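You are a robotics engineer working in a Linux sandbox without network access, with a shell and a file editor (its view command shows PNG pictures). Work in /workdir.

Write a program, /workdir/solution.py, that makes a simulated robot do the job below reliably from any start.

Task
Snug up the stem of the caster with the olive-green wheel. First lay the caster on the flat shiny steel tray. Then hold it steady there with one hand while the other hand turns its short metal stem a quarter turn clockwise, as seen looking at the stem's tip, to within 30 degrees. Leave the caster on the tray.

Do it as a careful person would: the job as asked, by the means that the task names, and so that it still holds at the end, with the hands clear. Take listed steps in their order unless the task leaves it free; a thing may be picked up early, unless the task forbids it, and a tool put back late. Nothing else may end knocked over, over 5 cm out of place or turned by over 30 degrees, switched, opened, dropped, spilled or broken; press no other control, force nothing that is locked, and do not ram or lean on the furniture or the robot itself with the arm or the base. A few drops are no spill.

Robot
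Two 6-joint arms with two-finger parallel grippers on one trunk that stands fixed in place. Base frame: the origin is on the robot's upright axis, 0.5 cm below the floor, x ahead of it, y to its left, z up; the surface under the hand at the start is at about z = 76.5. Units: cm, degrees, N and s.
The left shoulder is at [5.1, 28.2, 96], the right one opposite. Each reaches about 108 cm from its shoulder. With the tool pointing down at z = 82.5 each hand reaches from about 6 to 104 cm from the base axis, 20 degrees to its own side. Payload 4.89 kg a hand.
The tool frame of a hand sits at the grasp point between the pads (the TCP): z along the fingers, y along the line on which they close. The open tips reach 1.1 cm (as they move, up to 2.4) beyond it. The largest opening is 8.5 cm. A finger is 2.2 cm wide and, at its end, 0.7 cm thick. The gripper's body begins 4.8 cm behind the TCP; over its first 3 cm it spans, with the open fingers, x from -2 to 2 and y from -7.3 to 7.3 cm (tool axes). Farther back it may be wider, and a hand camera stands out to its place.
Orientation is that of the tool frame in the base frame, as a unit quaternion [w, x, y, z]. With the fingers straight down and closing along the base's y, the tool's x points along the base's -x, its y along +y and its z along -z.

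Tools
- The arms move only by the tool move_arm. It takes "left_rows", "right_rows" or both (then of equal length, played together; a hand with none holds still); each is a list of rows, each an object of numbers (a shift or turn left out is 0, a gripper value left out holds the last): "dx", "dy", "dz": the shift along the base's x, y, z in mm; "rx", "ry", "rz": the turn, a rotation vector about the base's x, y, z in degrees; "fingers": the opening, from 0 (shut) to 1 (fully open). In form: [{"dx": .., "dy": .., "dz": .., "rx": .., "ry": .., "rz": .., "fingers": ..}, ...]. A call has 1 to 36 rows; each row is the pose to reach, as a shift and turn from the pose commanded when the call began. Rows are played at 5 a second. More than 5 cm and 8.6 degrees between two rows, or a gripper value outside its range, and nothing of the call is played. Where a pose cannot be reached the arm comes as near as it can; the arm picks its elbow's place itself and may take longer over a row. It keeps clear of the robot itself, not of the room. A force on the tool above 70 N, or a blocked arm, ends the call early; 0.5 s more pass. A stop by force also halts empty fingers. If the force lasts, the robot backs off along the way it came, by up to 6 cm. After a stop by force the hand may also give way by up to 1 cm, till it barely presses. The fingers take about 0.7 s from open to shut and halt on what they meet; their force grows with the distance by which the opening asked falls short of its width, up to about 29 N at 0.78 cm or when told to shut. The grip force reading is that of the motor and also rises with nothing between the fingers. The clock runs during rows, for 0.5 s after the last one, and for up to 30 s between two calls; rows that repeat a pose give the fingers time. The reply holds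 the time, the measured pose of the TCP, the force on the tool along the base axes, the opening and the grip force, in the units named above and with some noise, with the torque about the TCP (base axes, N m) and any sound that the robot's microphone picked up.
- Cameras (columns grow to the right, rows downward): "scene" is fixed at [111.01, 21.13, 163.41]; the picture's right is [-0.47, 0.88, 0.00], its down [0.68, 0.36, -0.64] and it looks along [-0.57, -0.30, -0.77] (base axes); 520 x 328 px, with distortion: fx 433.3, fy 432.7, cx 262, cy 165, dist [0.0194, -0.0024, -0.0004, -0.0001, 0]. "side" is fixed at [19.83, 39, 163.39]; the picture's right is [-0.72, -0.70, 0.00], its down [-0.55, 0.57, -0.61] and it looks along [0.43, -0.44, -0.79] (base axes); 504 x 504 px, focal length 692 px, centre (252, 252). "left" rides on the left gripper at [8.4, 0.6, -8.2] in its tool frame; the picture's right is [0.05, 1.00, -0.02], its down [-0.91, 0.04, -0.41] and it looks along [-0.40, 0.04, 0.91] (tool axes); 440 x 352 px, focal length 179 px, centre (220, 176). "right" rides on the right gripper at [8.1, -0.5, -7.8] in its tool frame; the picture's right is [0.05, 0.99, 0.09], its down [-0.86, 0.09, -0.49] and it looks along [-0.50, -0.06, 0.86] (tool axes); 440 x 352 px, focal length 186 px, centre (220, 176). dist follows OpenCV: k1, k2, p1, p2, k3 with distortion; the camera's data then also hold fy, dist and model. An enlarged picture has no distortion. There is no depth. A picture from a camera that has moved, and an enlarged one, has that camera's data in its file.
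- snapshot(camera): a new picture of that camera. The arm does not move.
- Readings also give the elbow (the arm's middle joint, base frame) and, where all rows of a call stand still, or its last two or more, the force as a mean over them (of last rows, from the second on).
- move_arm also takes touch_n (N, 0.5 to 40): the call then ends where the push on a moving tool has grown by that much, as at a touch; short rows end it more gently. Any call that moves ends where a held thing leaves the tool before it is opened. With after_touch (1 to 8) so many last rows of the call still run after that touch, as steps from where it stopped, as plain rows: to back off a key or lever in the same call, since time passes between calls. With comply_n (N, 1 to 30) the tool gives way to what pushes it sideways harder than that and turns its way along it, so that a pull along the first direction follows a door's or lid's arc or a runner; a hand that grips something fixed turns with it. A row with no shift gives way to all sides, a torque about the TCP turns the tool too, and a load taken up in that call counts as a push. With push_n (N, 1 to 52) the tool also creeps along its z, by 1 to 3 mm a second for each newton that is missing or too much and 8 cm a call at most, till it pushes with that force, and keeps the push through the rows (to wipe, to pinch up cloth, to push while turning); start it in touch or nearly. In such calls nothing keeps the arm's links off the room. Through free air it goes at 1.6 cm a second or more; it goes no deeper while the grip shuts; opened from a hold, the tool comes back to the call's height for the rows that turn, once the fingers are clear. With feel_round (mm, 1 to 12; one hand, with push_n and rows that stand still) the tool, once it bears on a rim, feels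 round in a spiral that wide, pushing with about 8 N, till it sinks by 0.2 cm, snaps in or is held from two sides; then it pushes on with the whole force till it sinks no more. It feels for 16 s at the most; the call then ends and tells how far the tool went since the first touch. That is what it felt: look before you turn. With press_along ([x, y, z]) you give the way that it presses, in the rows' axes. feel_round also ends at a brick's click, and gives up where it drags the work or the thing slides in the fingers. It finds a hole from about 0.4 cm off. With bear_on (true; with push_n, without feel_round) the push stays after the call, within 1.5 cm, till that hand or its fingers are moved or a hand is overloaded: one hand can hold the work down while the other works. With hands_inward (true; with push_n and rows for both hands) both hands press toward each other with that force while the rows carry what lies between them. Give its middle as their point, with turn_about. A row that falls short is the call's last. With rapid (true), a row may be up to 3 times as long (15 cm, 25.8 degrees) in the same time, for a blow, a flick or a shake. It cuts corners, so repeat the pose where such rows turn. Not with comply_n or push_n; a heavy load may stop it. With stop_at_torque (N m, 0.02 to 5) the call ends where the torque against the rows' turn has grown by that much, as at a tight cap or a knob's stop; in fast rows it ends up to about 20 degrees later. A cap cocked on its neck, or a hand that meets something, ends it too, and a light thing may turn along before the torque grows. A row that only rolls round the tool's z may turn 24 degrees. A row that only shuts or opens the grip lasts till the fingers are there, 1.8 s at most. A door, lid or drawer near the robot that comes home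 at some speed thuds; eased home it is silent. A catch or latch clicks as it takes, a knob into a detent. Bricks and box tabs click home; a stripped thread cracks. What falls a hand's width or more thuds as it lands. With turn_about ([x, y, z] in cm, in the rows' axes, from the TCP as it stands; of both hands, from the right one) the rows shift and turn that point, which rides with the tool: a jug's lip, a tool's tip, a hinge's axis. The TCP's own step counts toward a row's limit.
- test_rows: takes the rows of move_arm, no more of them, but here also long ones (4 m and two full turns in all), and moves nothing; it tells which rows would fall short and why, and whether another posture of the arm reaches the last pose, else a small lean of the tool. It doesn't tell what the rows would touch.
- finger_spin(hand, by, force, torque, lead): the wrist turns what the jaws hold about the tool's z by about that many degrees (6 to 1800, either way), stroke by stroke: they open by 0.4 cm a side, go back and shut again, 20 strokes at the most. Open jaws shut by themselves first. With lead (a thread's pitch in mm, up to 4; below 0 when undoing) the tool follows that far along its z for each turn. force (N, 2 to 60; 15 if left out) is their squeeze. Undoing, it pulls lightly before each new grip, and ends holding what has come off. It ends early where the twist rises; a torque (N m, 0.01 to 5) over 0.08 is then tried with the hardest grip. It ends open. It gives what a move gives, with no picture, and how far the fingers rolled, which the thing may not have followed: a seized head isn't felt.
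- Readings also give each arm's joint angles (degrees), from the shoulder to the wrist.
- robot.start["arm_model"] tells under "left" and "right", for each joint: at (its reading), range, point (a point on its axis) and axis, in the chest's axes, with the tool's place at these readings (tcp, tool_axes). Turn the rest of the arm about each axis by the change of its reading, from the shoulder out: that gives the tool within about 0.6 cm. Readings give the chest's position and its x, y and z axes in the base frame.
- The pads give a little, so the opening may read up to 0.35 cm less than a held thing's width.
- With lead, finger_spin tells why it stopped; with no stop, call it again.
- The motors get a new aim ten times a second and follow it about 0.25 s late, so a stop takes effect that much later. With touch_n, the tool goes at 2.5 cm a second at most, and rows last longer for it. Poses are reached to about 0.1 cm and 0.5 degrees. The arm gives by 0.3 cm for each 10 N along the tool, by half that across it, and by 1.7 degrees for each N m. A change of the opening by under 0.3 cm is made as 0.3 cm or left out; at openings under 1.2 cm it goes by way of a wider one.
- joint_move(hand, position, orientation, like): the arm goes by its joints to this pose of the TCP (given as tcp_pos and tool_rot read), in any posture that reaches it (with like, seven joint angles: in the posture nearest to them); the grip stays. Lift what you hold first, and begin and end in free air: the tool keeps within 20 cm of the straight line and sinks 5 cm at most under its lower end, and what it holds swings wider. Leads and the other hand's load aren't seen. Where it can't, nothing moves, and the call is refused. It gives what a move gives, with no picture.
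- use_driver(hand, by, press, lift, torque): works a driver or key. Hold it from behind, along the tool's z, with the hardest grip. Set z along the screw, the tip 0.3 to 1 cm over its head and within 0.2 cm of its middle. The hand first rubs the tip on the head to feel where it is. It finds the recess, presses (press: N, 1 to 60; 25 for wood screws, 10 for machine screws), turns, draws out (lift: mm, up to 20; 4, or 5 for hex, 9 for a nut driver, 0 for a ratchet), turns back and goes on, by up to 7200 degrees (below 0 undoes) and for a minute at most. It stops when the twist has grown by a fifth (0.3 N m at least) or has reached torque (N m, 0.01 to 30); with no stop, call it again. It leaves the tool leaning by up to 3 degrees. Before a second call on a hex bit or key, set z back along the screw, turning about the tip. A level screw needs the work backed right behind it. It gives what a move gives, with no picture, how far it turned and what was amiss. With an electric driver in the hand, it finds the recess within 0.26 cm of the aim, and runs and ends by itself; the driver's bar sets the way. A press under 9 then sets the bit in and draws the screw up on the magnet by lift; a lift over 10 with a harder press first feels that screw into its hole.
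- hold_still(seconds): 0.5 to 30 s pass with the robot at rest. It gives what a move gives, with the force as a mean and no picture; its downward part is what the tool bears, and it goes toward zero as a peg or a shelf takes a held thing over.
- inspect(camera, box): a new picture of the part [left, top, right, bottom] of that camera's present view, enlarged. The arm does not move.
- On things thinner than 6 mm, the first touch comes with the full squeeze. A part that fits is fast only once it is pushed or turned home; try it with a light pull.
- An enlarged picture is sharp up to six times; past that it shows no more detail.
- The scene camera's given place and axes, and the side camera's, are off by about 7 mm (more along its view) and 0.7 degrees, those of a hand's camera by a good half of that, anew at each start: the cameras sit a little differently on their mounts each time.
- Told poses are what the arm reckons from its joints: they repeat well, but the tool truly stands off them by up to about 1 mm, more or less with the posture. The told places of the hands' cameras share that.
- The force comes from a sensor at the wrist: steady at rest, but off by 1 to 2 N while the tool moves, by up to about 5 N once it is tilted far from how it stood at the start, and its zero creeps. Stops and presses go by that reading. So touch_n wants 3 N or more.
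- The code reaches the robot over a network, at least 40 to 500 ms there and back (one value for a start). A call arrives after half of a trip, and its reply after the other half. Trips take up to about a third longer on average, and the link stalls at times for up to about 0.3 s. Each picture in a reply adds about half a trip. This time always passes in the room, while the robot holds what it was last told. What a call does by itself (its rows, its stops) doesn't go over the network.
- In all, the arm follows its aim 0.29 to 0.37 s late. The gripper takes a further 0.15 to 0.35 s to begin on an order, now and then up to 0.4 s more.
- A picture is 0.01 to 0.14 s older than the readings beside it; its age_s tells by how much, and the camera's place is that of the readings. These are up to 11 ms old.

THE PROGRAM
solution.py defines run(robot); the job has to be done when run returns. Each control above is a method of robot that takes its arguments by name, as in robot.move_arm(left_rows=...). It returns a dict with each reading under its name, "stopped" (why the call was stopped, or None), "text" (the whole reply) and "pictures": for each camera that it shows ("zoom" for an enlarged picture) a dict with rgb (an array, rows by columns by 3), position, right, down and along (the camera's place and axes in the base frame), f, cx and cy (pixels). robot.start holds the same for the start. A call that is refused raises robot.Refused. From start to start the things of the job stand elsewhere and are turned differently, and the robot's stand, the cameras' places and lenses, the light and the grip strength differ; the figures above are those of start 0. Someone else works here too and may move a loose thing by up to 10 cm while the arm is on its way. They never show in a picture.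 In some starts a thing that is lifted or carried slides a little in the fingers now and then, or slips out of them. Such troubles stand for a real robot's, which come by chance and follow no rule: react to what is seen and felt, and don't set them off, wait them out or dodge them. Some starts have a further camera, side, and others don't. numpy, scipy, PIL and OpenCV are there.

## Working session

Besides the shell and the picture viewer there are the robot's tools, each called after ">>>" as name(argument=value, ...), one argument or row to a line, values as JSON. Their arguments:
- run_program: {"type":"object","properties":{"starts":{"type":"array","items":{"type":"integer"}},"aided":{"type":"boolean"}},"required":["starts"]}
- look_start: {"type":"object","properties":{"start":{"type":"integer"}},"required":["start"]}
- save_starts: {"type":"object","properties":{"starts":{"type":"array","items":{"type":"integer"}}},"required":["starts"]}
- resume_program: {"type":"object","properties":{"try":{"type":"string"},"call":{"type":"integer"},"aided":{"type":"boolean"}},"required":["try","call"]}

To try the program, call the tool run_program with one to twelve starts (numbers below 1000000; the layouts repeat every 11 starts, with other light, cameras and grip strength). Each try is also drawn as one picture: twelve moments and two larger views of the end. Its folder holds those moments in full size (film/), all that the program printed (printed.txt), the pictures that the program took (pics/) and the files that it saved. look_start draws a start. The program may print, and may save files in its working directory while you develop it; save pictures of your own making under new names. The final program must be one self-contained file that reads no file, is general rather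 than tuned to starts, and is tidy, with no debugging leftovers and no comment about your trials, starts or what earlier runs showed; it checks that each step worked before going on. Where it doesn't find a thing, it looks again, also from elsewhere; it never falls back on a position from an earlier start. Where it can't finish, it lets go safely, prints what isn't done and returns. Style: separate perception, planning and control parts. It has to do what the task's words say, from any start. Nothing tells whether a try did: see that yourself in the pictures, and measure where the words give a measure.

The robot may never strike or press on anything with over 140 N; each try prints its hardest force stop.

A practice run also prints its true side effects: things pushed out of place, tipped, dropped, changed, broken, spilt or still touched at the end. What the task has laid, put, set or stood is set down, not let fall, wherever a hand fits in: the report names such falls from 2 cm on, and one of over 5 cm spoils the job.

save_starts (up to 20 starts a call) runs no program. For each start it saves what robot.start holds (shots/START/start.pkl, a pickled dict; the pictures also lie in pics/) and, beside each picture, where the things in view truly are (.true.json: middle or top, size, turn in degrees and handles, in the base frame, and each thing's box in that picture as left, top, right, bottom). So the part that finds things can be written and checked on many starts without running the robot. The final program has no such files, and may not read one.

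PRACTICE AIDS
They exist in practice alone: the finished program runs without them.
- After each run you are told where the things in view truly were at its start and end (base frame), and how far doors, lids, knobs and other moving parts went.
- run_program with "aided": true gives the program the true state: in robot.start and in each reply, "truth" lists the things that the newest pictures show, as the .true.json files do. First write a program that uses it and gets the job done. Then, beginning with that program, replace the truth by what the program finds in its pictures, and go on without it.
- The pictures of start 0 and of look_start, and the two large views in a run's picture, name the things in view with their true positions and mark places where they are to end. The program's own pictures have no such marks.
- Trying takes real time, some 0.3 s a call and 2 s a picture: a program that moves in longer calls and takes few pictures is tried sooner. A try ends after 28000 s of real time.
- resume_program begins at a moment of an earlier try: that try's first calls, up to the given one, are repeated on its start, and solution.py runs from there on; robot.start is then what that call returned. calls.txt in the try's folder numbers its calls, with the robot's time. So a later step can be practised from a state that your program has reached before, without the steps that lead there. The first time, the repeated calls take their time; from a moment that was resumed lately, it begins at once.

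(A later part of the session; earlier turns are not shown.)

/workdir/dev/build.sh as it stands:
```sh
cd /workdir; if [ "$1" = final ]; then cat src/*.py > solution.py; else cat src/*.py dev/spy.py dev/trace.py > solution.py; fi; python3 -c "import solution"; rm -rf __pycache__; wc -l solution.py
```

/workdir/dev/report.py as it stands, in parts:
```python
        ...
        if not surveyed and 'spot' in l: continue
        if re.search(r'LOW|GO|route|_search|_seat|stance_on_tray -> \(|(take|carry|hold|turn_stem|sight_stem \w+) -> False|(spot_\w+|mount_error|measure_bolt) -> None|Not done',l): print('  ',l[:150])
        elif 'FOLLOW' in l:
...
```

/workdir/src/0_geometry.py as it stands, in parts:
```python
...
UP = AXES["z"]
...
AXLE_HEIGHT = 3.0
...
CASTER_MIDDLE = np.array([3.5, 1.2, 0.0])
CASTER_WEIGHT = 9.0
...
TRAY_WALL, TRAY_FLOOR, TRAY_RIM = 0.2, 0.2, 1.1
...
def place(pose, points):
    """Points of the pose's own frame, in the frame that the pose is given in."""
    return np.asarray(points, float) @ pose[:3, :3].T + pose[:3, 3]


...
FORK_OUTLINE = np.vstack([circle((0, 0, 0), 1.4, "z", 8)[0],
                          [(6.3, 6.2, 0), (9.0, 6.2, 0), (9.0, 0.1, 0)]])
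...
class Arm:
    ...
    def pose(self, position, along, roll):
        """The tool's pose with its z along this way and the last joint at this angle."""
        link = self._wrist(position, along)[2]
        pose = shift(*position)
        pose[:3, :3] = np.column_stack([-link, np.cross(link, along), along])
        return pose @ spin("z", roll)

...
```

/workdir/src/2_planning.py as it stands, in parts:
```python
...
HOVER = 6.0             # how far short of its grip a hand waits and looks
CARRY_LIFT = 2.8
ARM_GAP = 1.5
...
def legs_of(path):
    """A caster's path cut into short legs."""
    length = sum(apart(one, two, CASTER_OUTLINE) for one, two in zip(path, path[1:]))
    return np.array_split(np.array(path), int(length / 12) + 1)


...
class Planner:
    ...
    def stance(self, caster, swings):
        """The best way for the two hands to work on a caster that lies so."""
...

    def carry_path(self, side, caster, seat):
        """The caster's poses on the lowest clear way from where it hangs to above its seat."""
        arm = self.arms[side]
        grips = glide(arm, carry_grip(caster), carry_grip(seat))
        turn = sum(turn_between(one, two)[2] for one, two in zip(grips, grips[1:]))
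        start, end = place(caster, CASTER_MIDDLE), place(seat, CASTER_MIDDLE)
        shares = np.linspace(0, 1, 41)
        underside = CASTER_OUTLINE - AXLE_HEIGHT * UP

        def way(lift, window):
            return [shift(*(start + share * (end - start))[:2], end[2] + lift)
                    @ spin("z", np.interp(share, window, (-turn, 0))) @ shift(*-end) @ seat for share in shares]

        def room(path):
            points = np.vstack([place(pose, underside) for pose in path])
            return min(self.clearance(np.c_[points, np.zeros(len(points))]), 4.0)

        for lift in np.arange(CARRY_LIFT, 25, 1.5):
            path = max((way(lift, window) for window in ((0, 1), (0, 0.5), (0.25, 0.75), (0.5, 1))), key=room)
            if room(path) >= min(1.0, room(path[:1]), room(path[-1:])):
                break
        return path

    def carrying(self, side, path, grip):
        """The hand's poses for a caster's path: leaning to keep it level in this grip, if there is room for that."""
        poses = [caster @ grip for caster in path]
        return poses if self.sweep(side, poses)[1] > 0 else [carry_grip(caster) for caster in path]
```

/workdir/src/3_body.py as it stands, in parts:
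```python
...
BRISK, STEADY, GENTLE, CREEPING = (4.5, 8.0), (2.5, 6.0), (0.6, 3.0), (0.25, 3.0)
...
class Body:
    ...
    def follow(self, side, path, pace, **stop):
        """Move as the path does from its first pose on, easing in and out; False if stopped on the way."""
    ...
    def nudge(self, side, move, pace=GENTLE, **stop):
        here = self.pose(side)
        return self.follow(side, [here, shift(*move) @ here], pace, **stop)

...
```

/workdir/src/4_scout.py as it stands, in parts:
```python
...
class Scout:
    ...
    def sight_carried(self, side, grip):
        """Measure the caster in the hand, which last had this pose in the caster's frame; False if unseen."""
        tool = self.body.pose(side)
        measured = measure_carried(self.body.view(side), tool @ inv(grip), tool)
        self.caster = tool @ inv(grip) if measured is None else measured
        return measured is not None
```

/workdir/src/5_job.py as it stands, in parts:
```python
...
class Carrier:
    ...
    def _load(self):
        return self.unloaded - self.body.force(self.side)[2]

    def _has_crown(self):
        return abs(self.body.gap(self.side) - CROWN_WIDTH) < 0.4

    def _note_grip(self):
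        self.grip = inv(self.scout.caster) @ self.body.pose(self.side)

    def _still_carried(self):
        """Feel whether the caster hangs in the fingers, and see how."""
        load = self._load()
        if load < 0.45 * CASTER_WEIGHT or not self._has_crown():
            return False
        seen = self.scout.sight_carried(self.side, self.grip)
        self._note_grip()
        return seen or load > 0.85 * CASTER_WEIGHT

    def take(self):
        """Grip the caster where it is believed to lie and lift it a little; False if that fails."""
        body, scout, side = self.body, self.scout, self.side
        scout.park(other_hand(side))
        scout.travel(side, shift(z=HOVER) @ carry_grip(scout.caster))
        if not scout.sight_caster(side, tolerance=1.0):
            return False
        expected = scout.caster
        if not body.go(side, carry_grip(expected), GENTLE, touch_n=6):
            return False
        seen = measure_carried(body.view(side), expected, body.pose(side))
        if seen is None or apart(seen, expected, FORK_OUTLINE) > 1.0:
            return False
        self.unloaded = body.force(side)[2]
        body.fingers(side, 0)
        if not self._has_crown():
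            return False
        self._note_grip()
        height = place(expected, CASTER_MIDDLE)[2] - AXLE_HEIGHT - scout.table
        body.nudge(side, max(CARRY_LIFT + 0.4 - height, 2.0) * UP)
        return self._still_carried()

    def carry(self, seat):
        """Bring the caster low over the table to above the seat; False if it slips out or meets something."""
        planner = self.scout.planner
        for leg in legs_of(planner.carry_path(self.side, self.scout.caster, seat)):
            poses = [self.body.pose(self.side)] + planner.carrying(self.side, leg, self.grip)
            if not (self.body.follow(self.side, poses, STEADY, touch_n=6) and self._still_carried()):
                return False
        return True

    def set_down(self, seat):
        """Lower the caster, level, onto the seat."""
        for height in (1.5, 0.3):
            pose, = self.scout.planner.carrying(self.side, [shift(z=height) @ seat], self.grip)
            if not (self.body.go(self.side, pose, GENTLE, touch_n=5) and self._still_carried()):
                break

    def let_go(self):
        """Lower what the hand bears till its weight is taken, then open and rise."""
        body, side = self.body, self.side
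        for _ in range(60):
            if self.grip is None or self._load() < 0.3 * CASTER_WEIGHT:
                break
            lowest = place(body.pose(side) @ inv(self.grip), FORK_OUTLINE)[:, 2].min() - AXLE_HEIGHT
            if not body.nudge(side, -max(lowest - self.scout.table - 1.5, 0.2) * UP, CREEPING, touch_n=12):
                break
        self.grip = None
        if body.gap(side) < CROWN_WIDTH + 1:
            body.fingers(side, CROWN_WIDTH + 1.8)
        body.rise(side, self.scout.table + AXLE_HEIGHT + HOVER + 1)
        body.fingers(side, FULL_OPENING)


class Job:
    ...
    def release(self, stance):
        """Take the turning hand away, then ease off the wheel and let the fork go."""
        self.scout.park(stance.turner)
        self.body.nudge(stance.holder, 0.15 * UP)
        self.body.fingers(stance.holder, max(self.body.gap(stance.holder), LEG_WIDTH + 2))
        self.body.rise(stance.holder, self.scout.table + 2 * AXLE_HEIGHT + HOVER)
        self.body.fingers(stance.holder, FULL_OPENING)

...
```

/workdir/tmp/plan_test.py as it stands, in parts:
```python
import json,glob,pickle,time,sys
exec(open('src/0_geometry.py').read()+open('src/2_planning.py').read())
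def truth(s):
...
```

```bash
cd /workdir && cat > dev/seg.py <<'E'
import pickle,sys,numpy as np
L=pickle.load(open('runs/%s/log.pkl'%sys.argv[1],'rb')); h=sys.argv[2]
for i in range(int(sys.argv[3]),int(sys.argv[4])+1):
    e=L[i];r=e['reading'];T=e['truth']
    if e['name'] in('snapshot','inspect') and len(sys.argv)<6: continue
    print(i,e['tag'],e['name'][:4],e['side'],r['t'],r[h+'_tcp_pos'],'F',r[h+'_wrist_force'],r[h+'_finger_gap'],r[h+'_finger_force'],(r['stopped'] or '')[:20], [T[k]['centre'] for k in ('caster wheel','caster stem','swivel caster') if k in e['fresh']],T['caster wheel']['now'],T['caster stem']['now'])
E
python3 dev/seg.py 011_start7 right 127 163; python3 dev/seg.py 011_start8 right 66 84
```

```text
127 hold move ['right'] 314.2 [83.33, -11.45, 89.37] F [-0.3, -0.1, 0.1] 8.52 0.0  [[86.1, -10.0, 79.8], [76.0, -13.1, 79.8], [82.5, -12.4, 79.8]] -104.7 2.0
130 hold move ['right'] 317.6 [83.33, -11.45, 89.38] F [-0.3, 0.0, -0.1] 5.44 0.0  [[86.1, -10.0, 79.8], [76.0, -13.1, 79.8], [82.5, -12.4, 79.8]] -104.7 2.0
131 hold move ['right'] 321.7 [83.39, -11.44, 84.25] F [0.0, 0.0, 0.3] 5.44 0.1  [[86.1, -10.0, 79.8], [76.0, -13.1, 79.8], [82.5, -12.4, 79.8]] -104.7 2.0
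132 hold move ['right'] 324.0 [83.35, -11.4, 83.39] F [0.1, -0.1, 0.9] 5.44 0.1 stopped in row 8 (ri [[86.1, -10.0, 79.8], [76.0, -13.0, 79.8], [82.5, -12.4, 79.8]] -104.7 2.0
133 hold move ['right'] 326.4 [83.3, -11.32, 83.7] F [-1.4, 0.3, 6.3] 3.48 28.9  [[86.2, -10.2, 79.8], [76.1, -13.0, 79.8], [82.6, -12.5, 79.8]] -99.6 2.0
134 turn_stem move ['left'] 332.5 [83.32, -11.32, 83.7] F [-1.1, 0.4, 6.5] 3.48 28.9  [[86.2, -10.2, 79.8], [76.1, -13.0, 79.8], [82.6, -12.5, 79.8]] -99.6 2.0
135 turn_stem move ['left'] 334.3 [83.32, -11.32, 83.7] F [-0.8, 0.3, 6.4] 3.48 29.1  [[86.2, -10.2, 79.8], [76.1, -13.0, 79.8], [82.6, -12.5, 79.8]] -99.6 2.0
137 _stroke move ['left'] 336.9 [83.32, -11.32, 83.7] F [-1.1, 0.3, 6.4] 3.48 28.6  [[86.2, -10.2, 79.8], [76.1, -13.0, 79.8], [82.6, -12.5, 79.8]] -99.6 2.0
138 _stroke move ['left'] 338.7 [83.33, -11.32, 83.7] F [-0.6, 0.2, 6.2] 3.48 29.0  [[86.2, -10.2, 79.8], [76.1, -13.0, 79.8], [82.6, -12.5, 79.8]] -99.6 2.0
139 _stroke move ['left'] 342.1 [83.33, -11.32, 83.7] F [-0.8, 0.4, 6.3] 3.48 28.5  [[86.2, -10.2, 79.8], [76.1, -13.0, 79.8], [82.6, -12.5, 79.8]] -99.6 2.0
140 _stroke move ['left'] 344.6 [83.34, -11.34, 83.7] F [-0.5, 0.3, 6.2] 3.48 28.5  [[86.2, -10.2, 79.8], [76.1, -13.1, 79.8], [82.6, -12.5, 79.8]] -99.6 2.5
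141 _stroke move ['left'] 350.6 [83.35, -11.32, 83.7] F [-0.5, 0.6, 6.1] 3.48 28.5  [[86.3, -10.2, 79.8], [76.2, -13.0, 79.8], [82.6, -12.5, 79.8]] -99.7 -43.8
142 _stroke move ['left'] 352.4 [83.35, -11.32, 83.7] F [-0.4, 0.5, 6.0] 3.48 28.7  [[86.3, -10.1, 79.8], [76.2, -13.1, 79.8], [82.6, -12.5, 79.8]] -99.7 -43.7
143 _stroke move ['left'] 354.4 [83.35, -11.32, 83.7] F [0.2, 0.8, 6.1] 3.48 28.7  [[86.3, -10.1, 79.8], [76.2, -13.1, 79.8], [82.6, -12.5, 79.8]] -99.7 -43.7
144 turn_stem move ['left'] 357.2 [83.35, -11.32, 83.7] F [-0.1, 0.4, 6.1] 3.48 28.8  [[86.3, -10.2, 79.8], [76.2, -13.1, 79.8], [82.6, -12.5, 79.8]] -99.7 -43.7
145 turn_stem move ['left'] 359.0 [83.35, -11.32, 83.7] F [-0.1, 0.8, 6.0] 3.48 29.0  [[86.3, -10.2, 79.8], [76.2, -13.1, 79.8], [82.6, -12.5, 79.8]] -99.7 -43.7
147 _stroke move ['left'] 362.4 [83.35, -11.32, 83.7] F [-0.1, 0.7, 5.8] 3.48 29.2  [[86.3, -10.2, 79.8], [76.2, -13.1, 79.8], [82.6, -12.5, 79.8]] -99.7 -43.7
148 _stroke move ['left'] 364.4 [83.35, -11.32, 83.7] F [0.1, 0.7, 6.1] 3.48 28.9  [[86.3, -10.2, 79.8], [76.2, -13.1, 79.8], [82.6, -12.5, 79.8]] -99.7 -43.7
149 _stroke move ['left'] 367.9 [83.35, -11.32, 83.7] F [0.0, 0.4, 5.9] 3.48 28.8  [[86.3, -10.2, 79.8], [76.2, -13.1, 79.8], [82.6, -12.5, 79.8]] -99.7 -43.7
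150 _stroke move ['left'] 369.7 [83.37, -11.33, 83.69] F [-0.2, 0.3, 6.0] 3.48 28.9  [[86.3, -10.2, 79.8], [76.2, -13.1, 79.8], [82.6, -12.5, 79.8]] -99.8 -45.2
151 _stroke move ['left'] 375.5 [83.37, -11.33, 83.69] F [0.1, 0.6, 6.1] 3.48 28.5  [[86.3, -10.2, 79.8], [76.2, -13.1, 79.8], [82.6, -12.5, 79.8]] -99.8 -88.1
152 _stroke move ['left'] 377.3 [83.37, -11.33, 83.69] F [0.2, 0.6, 6.0] 3.48 29.5  [[86.3, -10.2, 79.8], [76.2, -13.1, 79.8], [82.6, -12.5, 79.8]] -99.8 -88.1
153 _stroke move ['left'] 379.3 [83.37, -11.33, 83.69] F [0.3, 0.6, 5.9] 3.48 28.5  [[86.3, -10.2, 79.8], [76.2, -13.1, 79.8], [82.6, -12.5, 79.8]] -99.8 -88.1
154 turn_stem move ['left'] 381.4 [83.37, -11.33, 83.69] F [0.0, 0.3, 6.1] 3.48 29.5  [[86.3, -10.2, 79.8], [76.2, -13.1, 79.8], [82.6, -12.5, 79.8]] -99.8 -88.1
155 turn_stem move ['left'] 383.4 [83.37, -11.33, 83.69] F [0.3, 0.6, 6.2] 3.48 28.8  [[86.3, -10.2, 79.8], [76.2, -13.1, 79.8], [82.6, -12.5, 79.8]] -99.8 -88.1
157 release move ['left'] 390.0 [83.37, -11.33, 83.68] F [0.4, 0.7, 6.1] 3.48 29.1  [[86.3, -10.2, 79.8], [76.2, -13.1, 79.8], [82.6, -12.5, 79.8]] -99.8 -88.1
158 release move ['right'] 391.6 [83.37, -11.33, 83.69] F [-0.5, 0.1, 3.9] 3.48 29.0  [[86.3, -10.2, 79.8], [76.2, -13.1, 79.8], [82.6, -12.5, 79.8]] -99.8 -88.1
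159 release move ['right'] 393.8 [83.37, -11.33, 83.69] F [-0.2, 0.3, -0.2] 5.44 0.0  [[85.8, -9.3, 79.8], [75.7, -12.3, 79.8], [82.2, -11.7, 79.8]] -99.9 -88.1
160 release move ['right'] 395.8 [83.39, -11.33, 88.44] F [-0.1, 0.0, -0.3] 5.44 0.0  [[85.8, -9.3, 79.8], [75.7, -12.3, 79.8], [82.2, -11.7, 79.8]] -99.9 -88.1
161 release move ['right'] 397.9 [83.39, -11.33, 88.43] F [-0.1, 0.0, -0.3] 8.52 0.0  [[85.8, -9.3, 79.8], [75.7, -12.3, 79.8], [82.2, -11.7, 79.8]] -99.9 -88.1
162  move ['right'] 400.3 [78.24, -12.28, 95.54] F [-0.8, 0.2, 1.3] 8.52 0.1  [[85.8, -9.3, 79.8], [75.7, -12.3, 79.8], [82.2, -11.7, 79.8]] -99.9 -88.1
66 take move ['right'] 187.1 [53.39, 15.42, 78.43] F [0.4, -0.6, 0.7] 5.68 33.5  [[55.8, 7.8, 78.6], [54.0, 18.2, 78.6], [53.9, 11.7, 78.6]] 9.6 -4.3
67 take move ['right'] 190.2 [53.44, 15.4, 81.51] F [0.1, 0.3, -8.8] 5.68 33.7  [[55.9, 7.8, 81.7], [54.1, 18.2, 81.7], [54.0, 11.7, 81.6]] 9.6 -4.3
68 _load hold [] 191.7 [53.44, 15.4, 81.51] F [-0.4, 0.6, -8.5] 5.68 33.6  [[55.9, 7.8, 81.7], [54.1, 18.2, 81.7], [54.0, 11.7, 81.6]] 9.6 -4.3
70 carry move ['right'] 197.2 [60.49, 13.64, 81.3] F [-0.2, 0.6, -8.2] 5.52 27.4  [[59.2, 5.9, 80.0], [62.5, 15.8, 81.4], [59.3, 10.2, 80.5]] 9.0 -4.2
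71 _load hold [] 198.6 [60.49, 13.64, 81.3] F [-0.1, 0.6, -8.6] 5.52 27.6  [[59.2, 5.9, 80.0], [62.5, 15.8, 81.4], [59.3, 10.2, 80.5]] 9.0 -4.2
73 carry move ['right'] 204.0 [67.05, 11.05, 82.05] F [1.5, -2.0, 1.5] 5.73 2.3 stopped in row 10 (r [[62.0, 5.1, 78.6], [70.1, 11.8, 78.6], [64.4, 8.7, 78.6]] 8.1 -8.7
74 _load hold [] 205.4 [66.95, 11.11, 82.23] F [1.5, 0.5, 4.4] 5.04 31.0  [[61.7, 5.4, 78.6], [69.8, 12.1, 78.7], [64.1, 9.0, 78.6]] 9.6 -8.7
75 let_go move ['right'] 207.9 [66.91, 11.12, 82.21] F [0.5, 0.3, 0.2] 7.36 0.1  [[61.8, 5.3, 78.5], [69.9, 12.0, 78.6], [64.2, 8.9, 78.6]] 9.6 -8.7
76 let_go move ['right'] 209.9 [66.9, 11.09, 85.15] F [-0.4, 1.0, 0.2] 7.36 0.0  [[61.8, 5.3, 78.5], [69.9, 12.0, 78.6], [64.2, 8.9, 78.6]] 9.6 -8.7
77 let_go move ['right'] 211.9 [66.9, 11.1, 85.15] F [-0.3, 0.8, -0.2] 8.53 0.0  [[61.8, 5.3, 78.5], [69.9, 12.0, 78.6], [64.2, 8.9, 78.6]] 9.6 -8.7
78  move ['right'] 214.4 [65.12, 10.64, 96.47] F [1.0, -0.5, 0.8] 8.53 0.0  [[61.8, 5.3, 78.5], [69.9, 12.0, 78.6], [64.2, 8.9, 78.6]] 9.6 -8.7
81  move ['right'] 218.9 [69.62, 7.2, 94.48] F [1.0, -0.7, 0.5] 8.53 0.0  [[61.8, 5.3, 78.5], [69.9, 12.0, 78.6], [64.2, 8.9, 78.6]] 9.6 -8.7
84 examine_tray move ['right'] 224.3 [78.91, -2.8, 102.27] F [-0.7, 0.6, -0.3] 8.53 0.0  [[61.8, 5.3, 78.5], [69.9, 12.0, 78.6], [64.2, 8.9, 78.6]] 9.6 -8.7
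```

```bash
cd /workdir && python3 - <<'E'
p='src/5_job.py'; s=open(p).read()
a=s.index('    def _still_carried(self):'); b=s.index('    def take(self):')
s=s[:a]+'''    def _height(self):
        """How far the fork is off the table."""
        fork = place(self.body.pose(self.side) @ inv(self.grip), FORK_OUTLINE)
        return fork[:, 2].min() - AXLE_HEIGHT - self.scout.table

    def _still_carried(self):
        """Feel and see whether the caster hangs freely in the fingers, and note how it hangs."""
        share = self._load() / CASTER_WEIGHT
        if share < 0.3 or not self._has_crown():
            return False
        seen = self.scout.sight_carried(self.side, self.grip)
        self._note_grip()
        return share > 0.85 or (share > 0.65 and seen and self._height() > 0.5)

'''+s[b:]
s=s.replace('''        height = place(expected, CASTER_MIDDLE)[2] - AXLE_HEIGHT - scout.table
        body.nudge(side, max(CARRY_LIFT + 0.4 - height, 2.0) * UP)
''','''        height = place(expected, CASTER_MIDDLE)[2] - AXLE_HEIGHT - scout.table
        body.nudge(side, max(CARRY_LIFT + TRAY_FLOOR - height, 2.0) * UP)
''')
a=s.index('    def carry(self, seat):'); b=s.index('    def set_down(self, seat):')
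s=s[:a]+'''    def carry(self, seat):
        """Bring the caster low over the table to above the seat, higher if it meets something; False if it slips."""
        planner = self.scout.planner
        for raised in (0, 0, 2, 4):
            for leg in legs_of(planner.carry_path(self.side, self.scout.caster, seat, CARRY_LIFT + raised)):
                poses = [self.body.pose(self.side)] + planner.carrying(self.side, leg, self.grip)
                unhindered = self.body.follow(self.side, poses, STEADY, touch_n=5)
                if not self._still_carried():
                    return False
                if not unhindered:
                    break
            else:
                return True
        return False

'''+s[b:]
s=s.replace('''            lowest = place(body.pose(side) @ inv(self.grip), FORK_OUTLINE)[:, 2].min() - AXLE_HEIGHT
            if not body.nudge(side, -max(lowest - self.scout.table - 1.5, 0.2) * UP, CREEPING, touch_n=12):
''','''            if not body.nudge(side, -max(self._height() - 1.5, 0.2) * UP, CREEPING, touch_n=12):
''')
s=s.replace("self.body.nudge(stance.holder, 0.15 * UP)","self.body.nudge(stance.holder, 0.45 * UP)")
open(p,'w').write(s)
p='src/2_planning.py'; s=open(p).read()
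s=s.replace("CARRY_LIFT = 2.8","CARRY_LIFT = 3.5        # enough for a drooping wheel to clear the tray's rim")
s=s.replace("def carry_path(self, side, caster, seat):","def carry_path(self, side, caster, seat, least_lift):").replace("np.arange(CARRY_LIFT, 25, 1.5)","np.arange(least_lift, 25, 1.5)")
s=s.replace("int(length / 12) + 1","int(length / 8) + 1")
open(p,'w').write(s)
E
sed -i "s/if re.search(r'LOW|GO/if re.search(r' LOW|GO/" dev/report.py; sh dev/build.sh; python3 dev/seg.py 011_start7 right 104 118;  python3 dev/seg.py 011_start1 left 84 96
```

```text
1562 solution.py
104 _load hold [] 267.9 [78.88, -13.37, 81.2] F [0.0, -0.2, -7.8] 5.64 27.8  [[86.2, -10.1, 81.3], [76.1, -13.0, 81.2], [82.6, -12.4, 81.3]] -104.7 2.0
106 set_down move ['right'] 270.7 [78.82, -13.41, 80.12] F [0.1, 0.0, -7.9] 5.64 27.9  [[86.1, -10.1, 80.1], [76.0, -13.1, 80.2], [82.5, -12.5, 80.2]] -104.7 2.0
107 _load hold [] 271.9 [78.82, -13.41, 80.12] F [0.2, -0.1, -7.7] 5.64 28.0  [[86.1, -10.1, 80.1], [76.0, -13.1, 80.2], [82.5, -12.5, 80.2]] -104.7 2.0
109 _load hold [] 273.8 [78.82, -13.41, 80.12] F [0.3, 0.0, -8.0] 5.64 28.0  [[86.1, -10.1, 80.1], [76.0, -13.1, 80.2], [82.5, -12.5, 80.2]] -104.7 2.0
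110 let_go move ['right'] 275.7 [78.77, -13.33, 79.85] F [-0.2, 0.1, -8.1] 5.64 27.5  [[86.1, -10.0, 79.9], [76.0, -13.0, 79.9], [82.5, -12.4, 79.9]] -104.7 2.0
111 _load hold [] 276.8 [78.77, -13.34, 79.85] F [-0.2, -0.1, -7.8] 5.64 27.7  [[86.1, -10.0, 79.9], [76.0, -13.0, 79.9], [82.5, -12.4, 79.9]] -104.7 2.0
112 let_go move ['right'] 278.6 [78.78, -13.35, 79.78] F [-0.6, 0.0, -6.3] 5.64 28.2  [[86.1, -10.0, 79.8], [76.0, -13.0, 79.8], [82.5, -12.4, 79.8]] -104.7 2.0
113 _load hold [] 279.8 [78.78, -13.35, 79.78] F [-0.5, -0.1, -5.6] 5.64 27.6  [[86.1, -10.0, 79.8], [76.0, -13.0, 79.8], [82.5, -12.4, 79.8]] -104.7 2.0
114 let_go move ['right'] 281.6 [78.79, -13.35, 79.78] F [0.6, 0.3, -0.5] 5.64 27.5  [[86.1, -10.0, 79.8], [76.0, -13.0, 79.8], [82.5, -12.4, 79.8]] -104.7 2.0
115 _load hold [] 282.8 [78.79, -13.35, 79.78] F [1.0, -0.1, 0.4] 5.64 28.0  [[86.1, -10.0, 79.8], [76.0, -13.0, 79.8], [82.5, -12.4, 79.8]] -104.7 2.0
116 let_go move ['right'] 285.0 [78.81, -13.36, 79.78] F [-0.1, 0.1, -0.1] 7.32 0.0  [[86.1, -10.0, 79.8], [76.0, -13.1, 79.8], [82.5, -12.4, 79.8]] -104.7 2.0
117 let_go move ['right'] 287.4 [78.8, -13.37, 86.26] F [-0.2, 0.0, -0.5] 7.32 0.0  [[86.1, -10.0, 79.8], [76.0, -13.1, 79.8], [82.5, -12.4, 79.8]] -104.7 2.0
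118 let_go move ['right'] 289.2 [78.8, -13.37, 86.25] F [0.2, -0.1, -0.5] 8.52 0.1  [[86.1, -10.0, 79.8], [76.0, -13.1, 79.8], [82.5, -12.4, 79.8]] -104.7 2.0
84 _load hold [] 210.2 [65.33, 12.43, 79.28] F [0.1, -0.4, -8.4] 5.63 29.9  [[66.9, 20.2, 79.3], [63.4, 10.3, 79.4], [66.7, 15.9, 79.3]] 16.2 -0.0
85 let_go move ['left'] 212.2 [65.35, 12.39, 79.09] F [0.1, -0.8, -7.1] 5.63 30.0  [[66.9, 20.2, 79.1], [63.4, 10.3, 79.2], [66.7, 15.9, 79.1]] 16.2 -0.0
86 _load hold [] 213.4 [65.35, 12.39, 79.09] F [0.1, -1.0, -7.1] 5.63 30.0  [[66.9, 20.2, 79.1], [63.4, 10.3, 79.2], [66.7, 15.9, 79.1]] 16.2 -0.0
87 let_go move ['left'] 215.4 [65.35, 12.38, 79.05] F [-0.3, -1.2, -4.7] 5.63 29.7  [[66.9, 20.2, 79.1], [63.4, 10.3, 79.1], [66.7, 15.9, 79.1]] 16.2 -0.0
88 _load hold [] 216.7 [65.35, 12.38, 79.05] F [-0.1, -1.4, -4.4] 5.63 30.2  [[66.9, 20.2, 79.1], [63.4, 10.3, 79.1], [66.7, 15.9, 79.1]] 16.2 -0.0
89 let_go move ['left'] 218.7 [65.37, 12.4, 79.05] F [-0.3, 1.0, 2.5] 5.63 29.9  [[66.9, 20.2, 79.1], [63.4, 10.3, 79.1], [66.7, 15.9, 79.1]] 16.2 -0.0
90 _load hold [] 220.0 [65.37, 12.39, 79.05] F [-0.3, 0.8, 3.1] 5.63 30.1  [[66.9, 20.2, 79.1], [63.4, 10.3, 79.1], [66.7, 15.9, 79.1]] 16.2 -0.0
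91 let_go move ['left'] 222.7 [65.32, 12.39, 79.06] F [0.1, -1.2, -0.4] 7.31 0.1  [[66.9, 20.2, 79.1], [63.4, 10.3, 79.1], [66.7, 15.9, 79.1]] 16.2 -0.0
92 let_go move ['left'] 225.2 [65.3, 12.39, 85.41] F [-0.3, 0.1, -0.2] 7.31 0.0  [[66.9, 20.2, 79.1], [63.4, 10.3, 79.1], [66.7, 15.9, 79.1]] 16.2 -0.0
93 let_go move ['left'] 227.2 [65.3, 12.39, 85.41] F [-0.6, 0.0, -0.2] 8.51 0.2  [[66.9, 20.2, 79.1], [63.4, 10.3, 79.1], [66.7, 15.9, 79.1]] 16.2 -0.0
94  move ['left'] 229.5 [61.65, 14.31, 94.92] F [0.0, 0.0, -0.6] 8.51 0.0  [[66.9, 20.2, 79.1], [63.4, 10.3, 79.1], [66.7, 15.9, 79.1]] 16.2 -0.0
```

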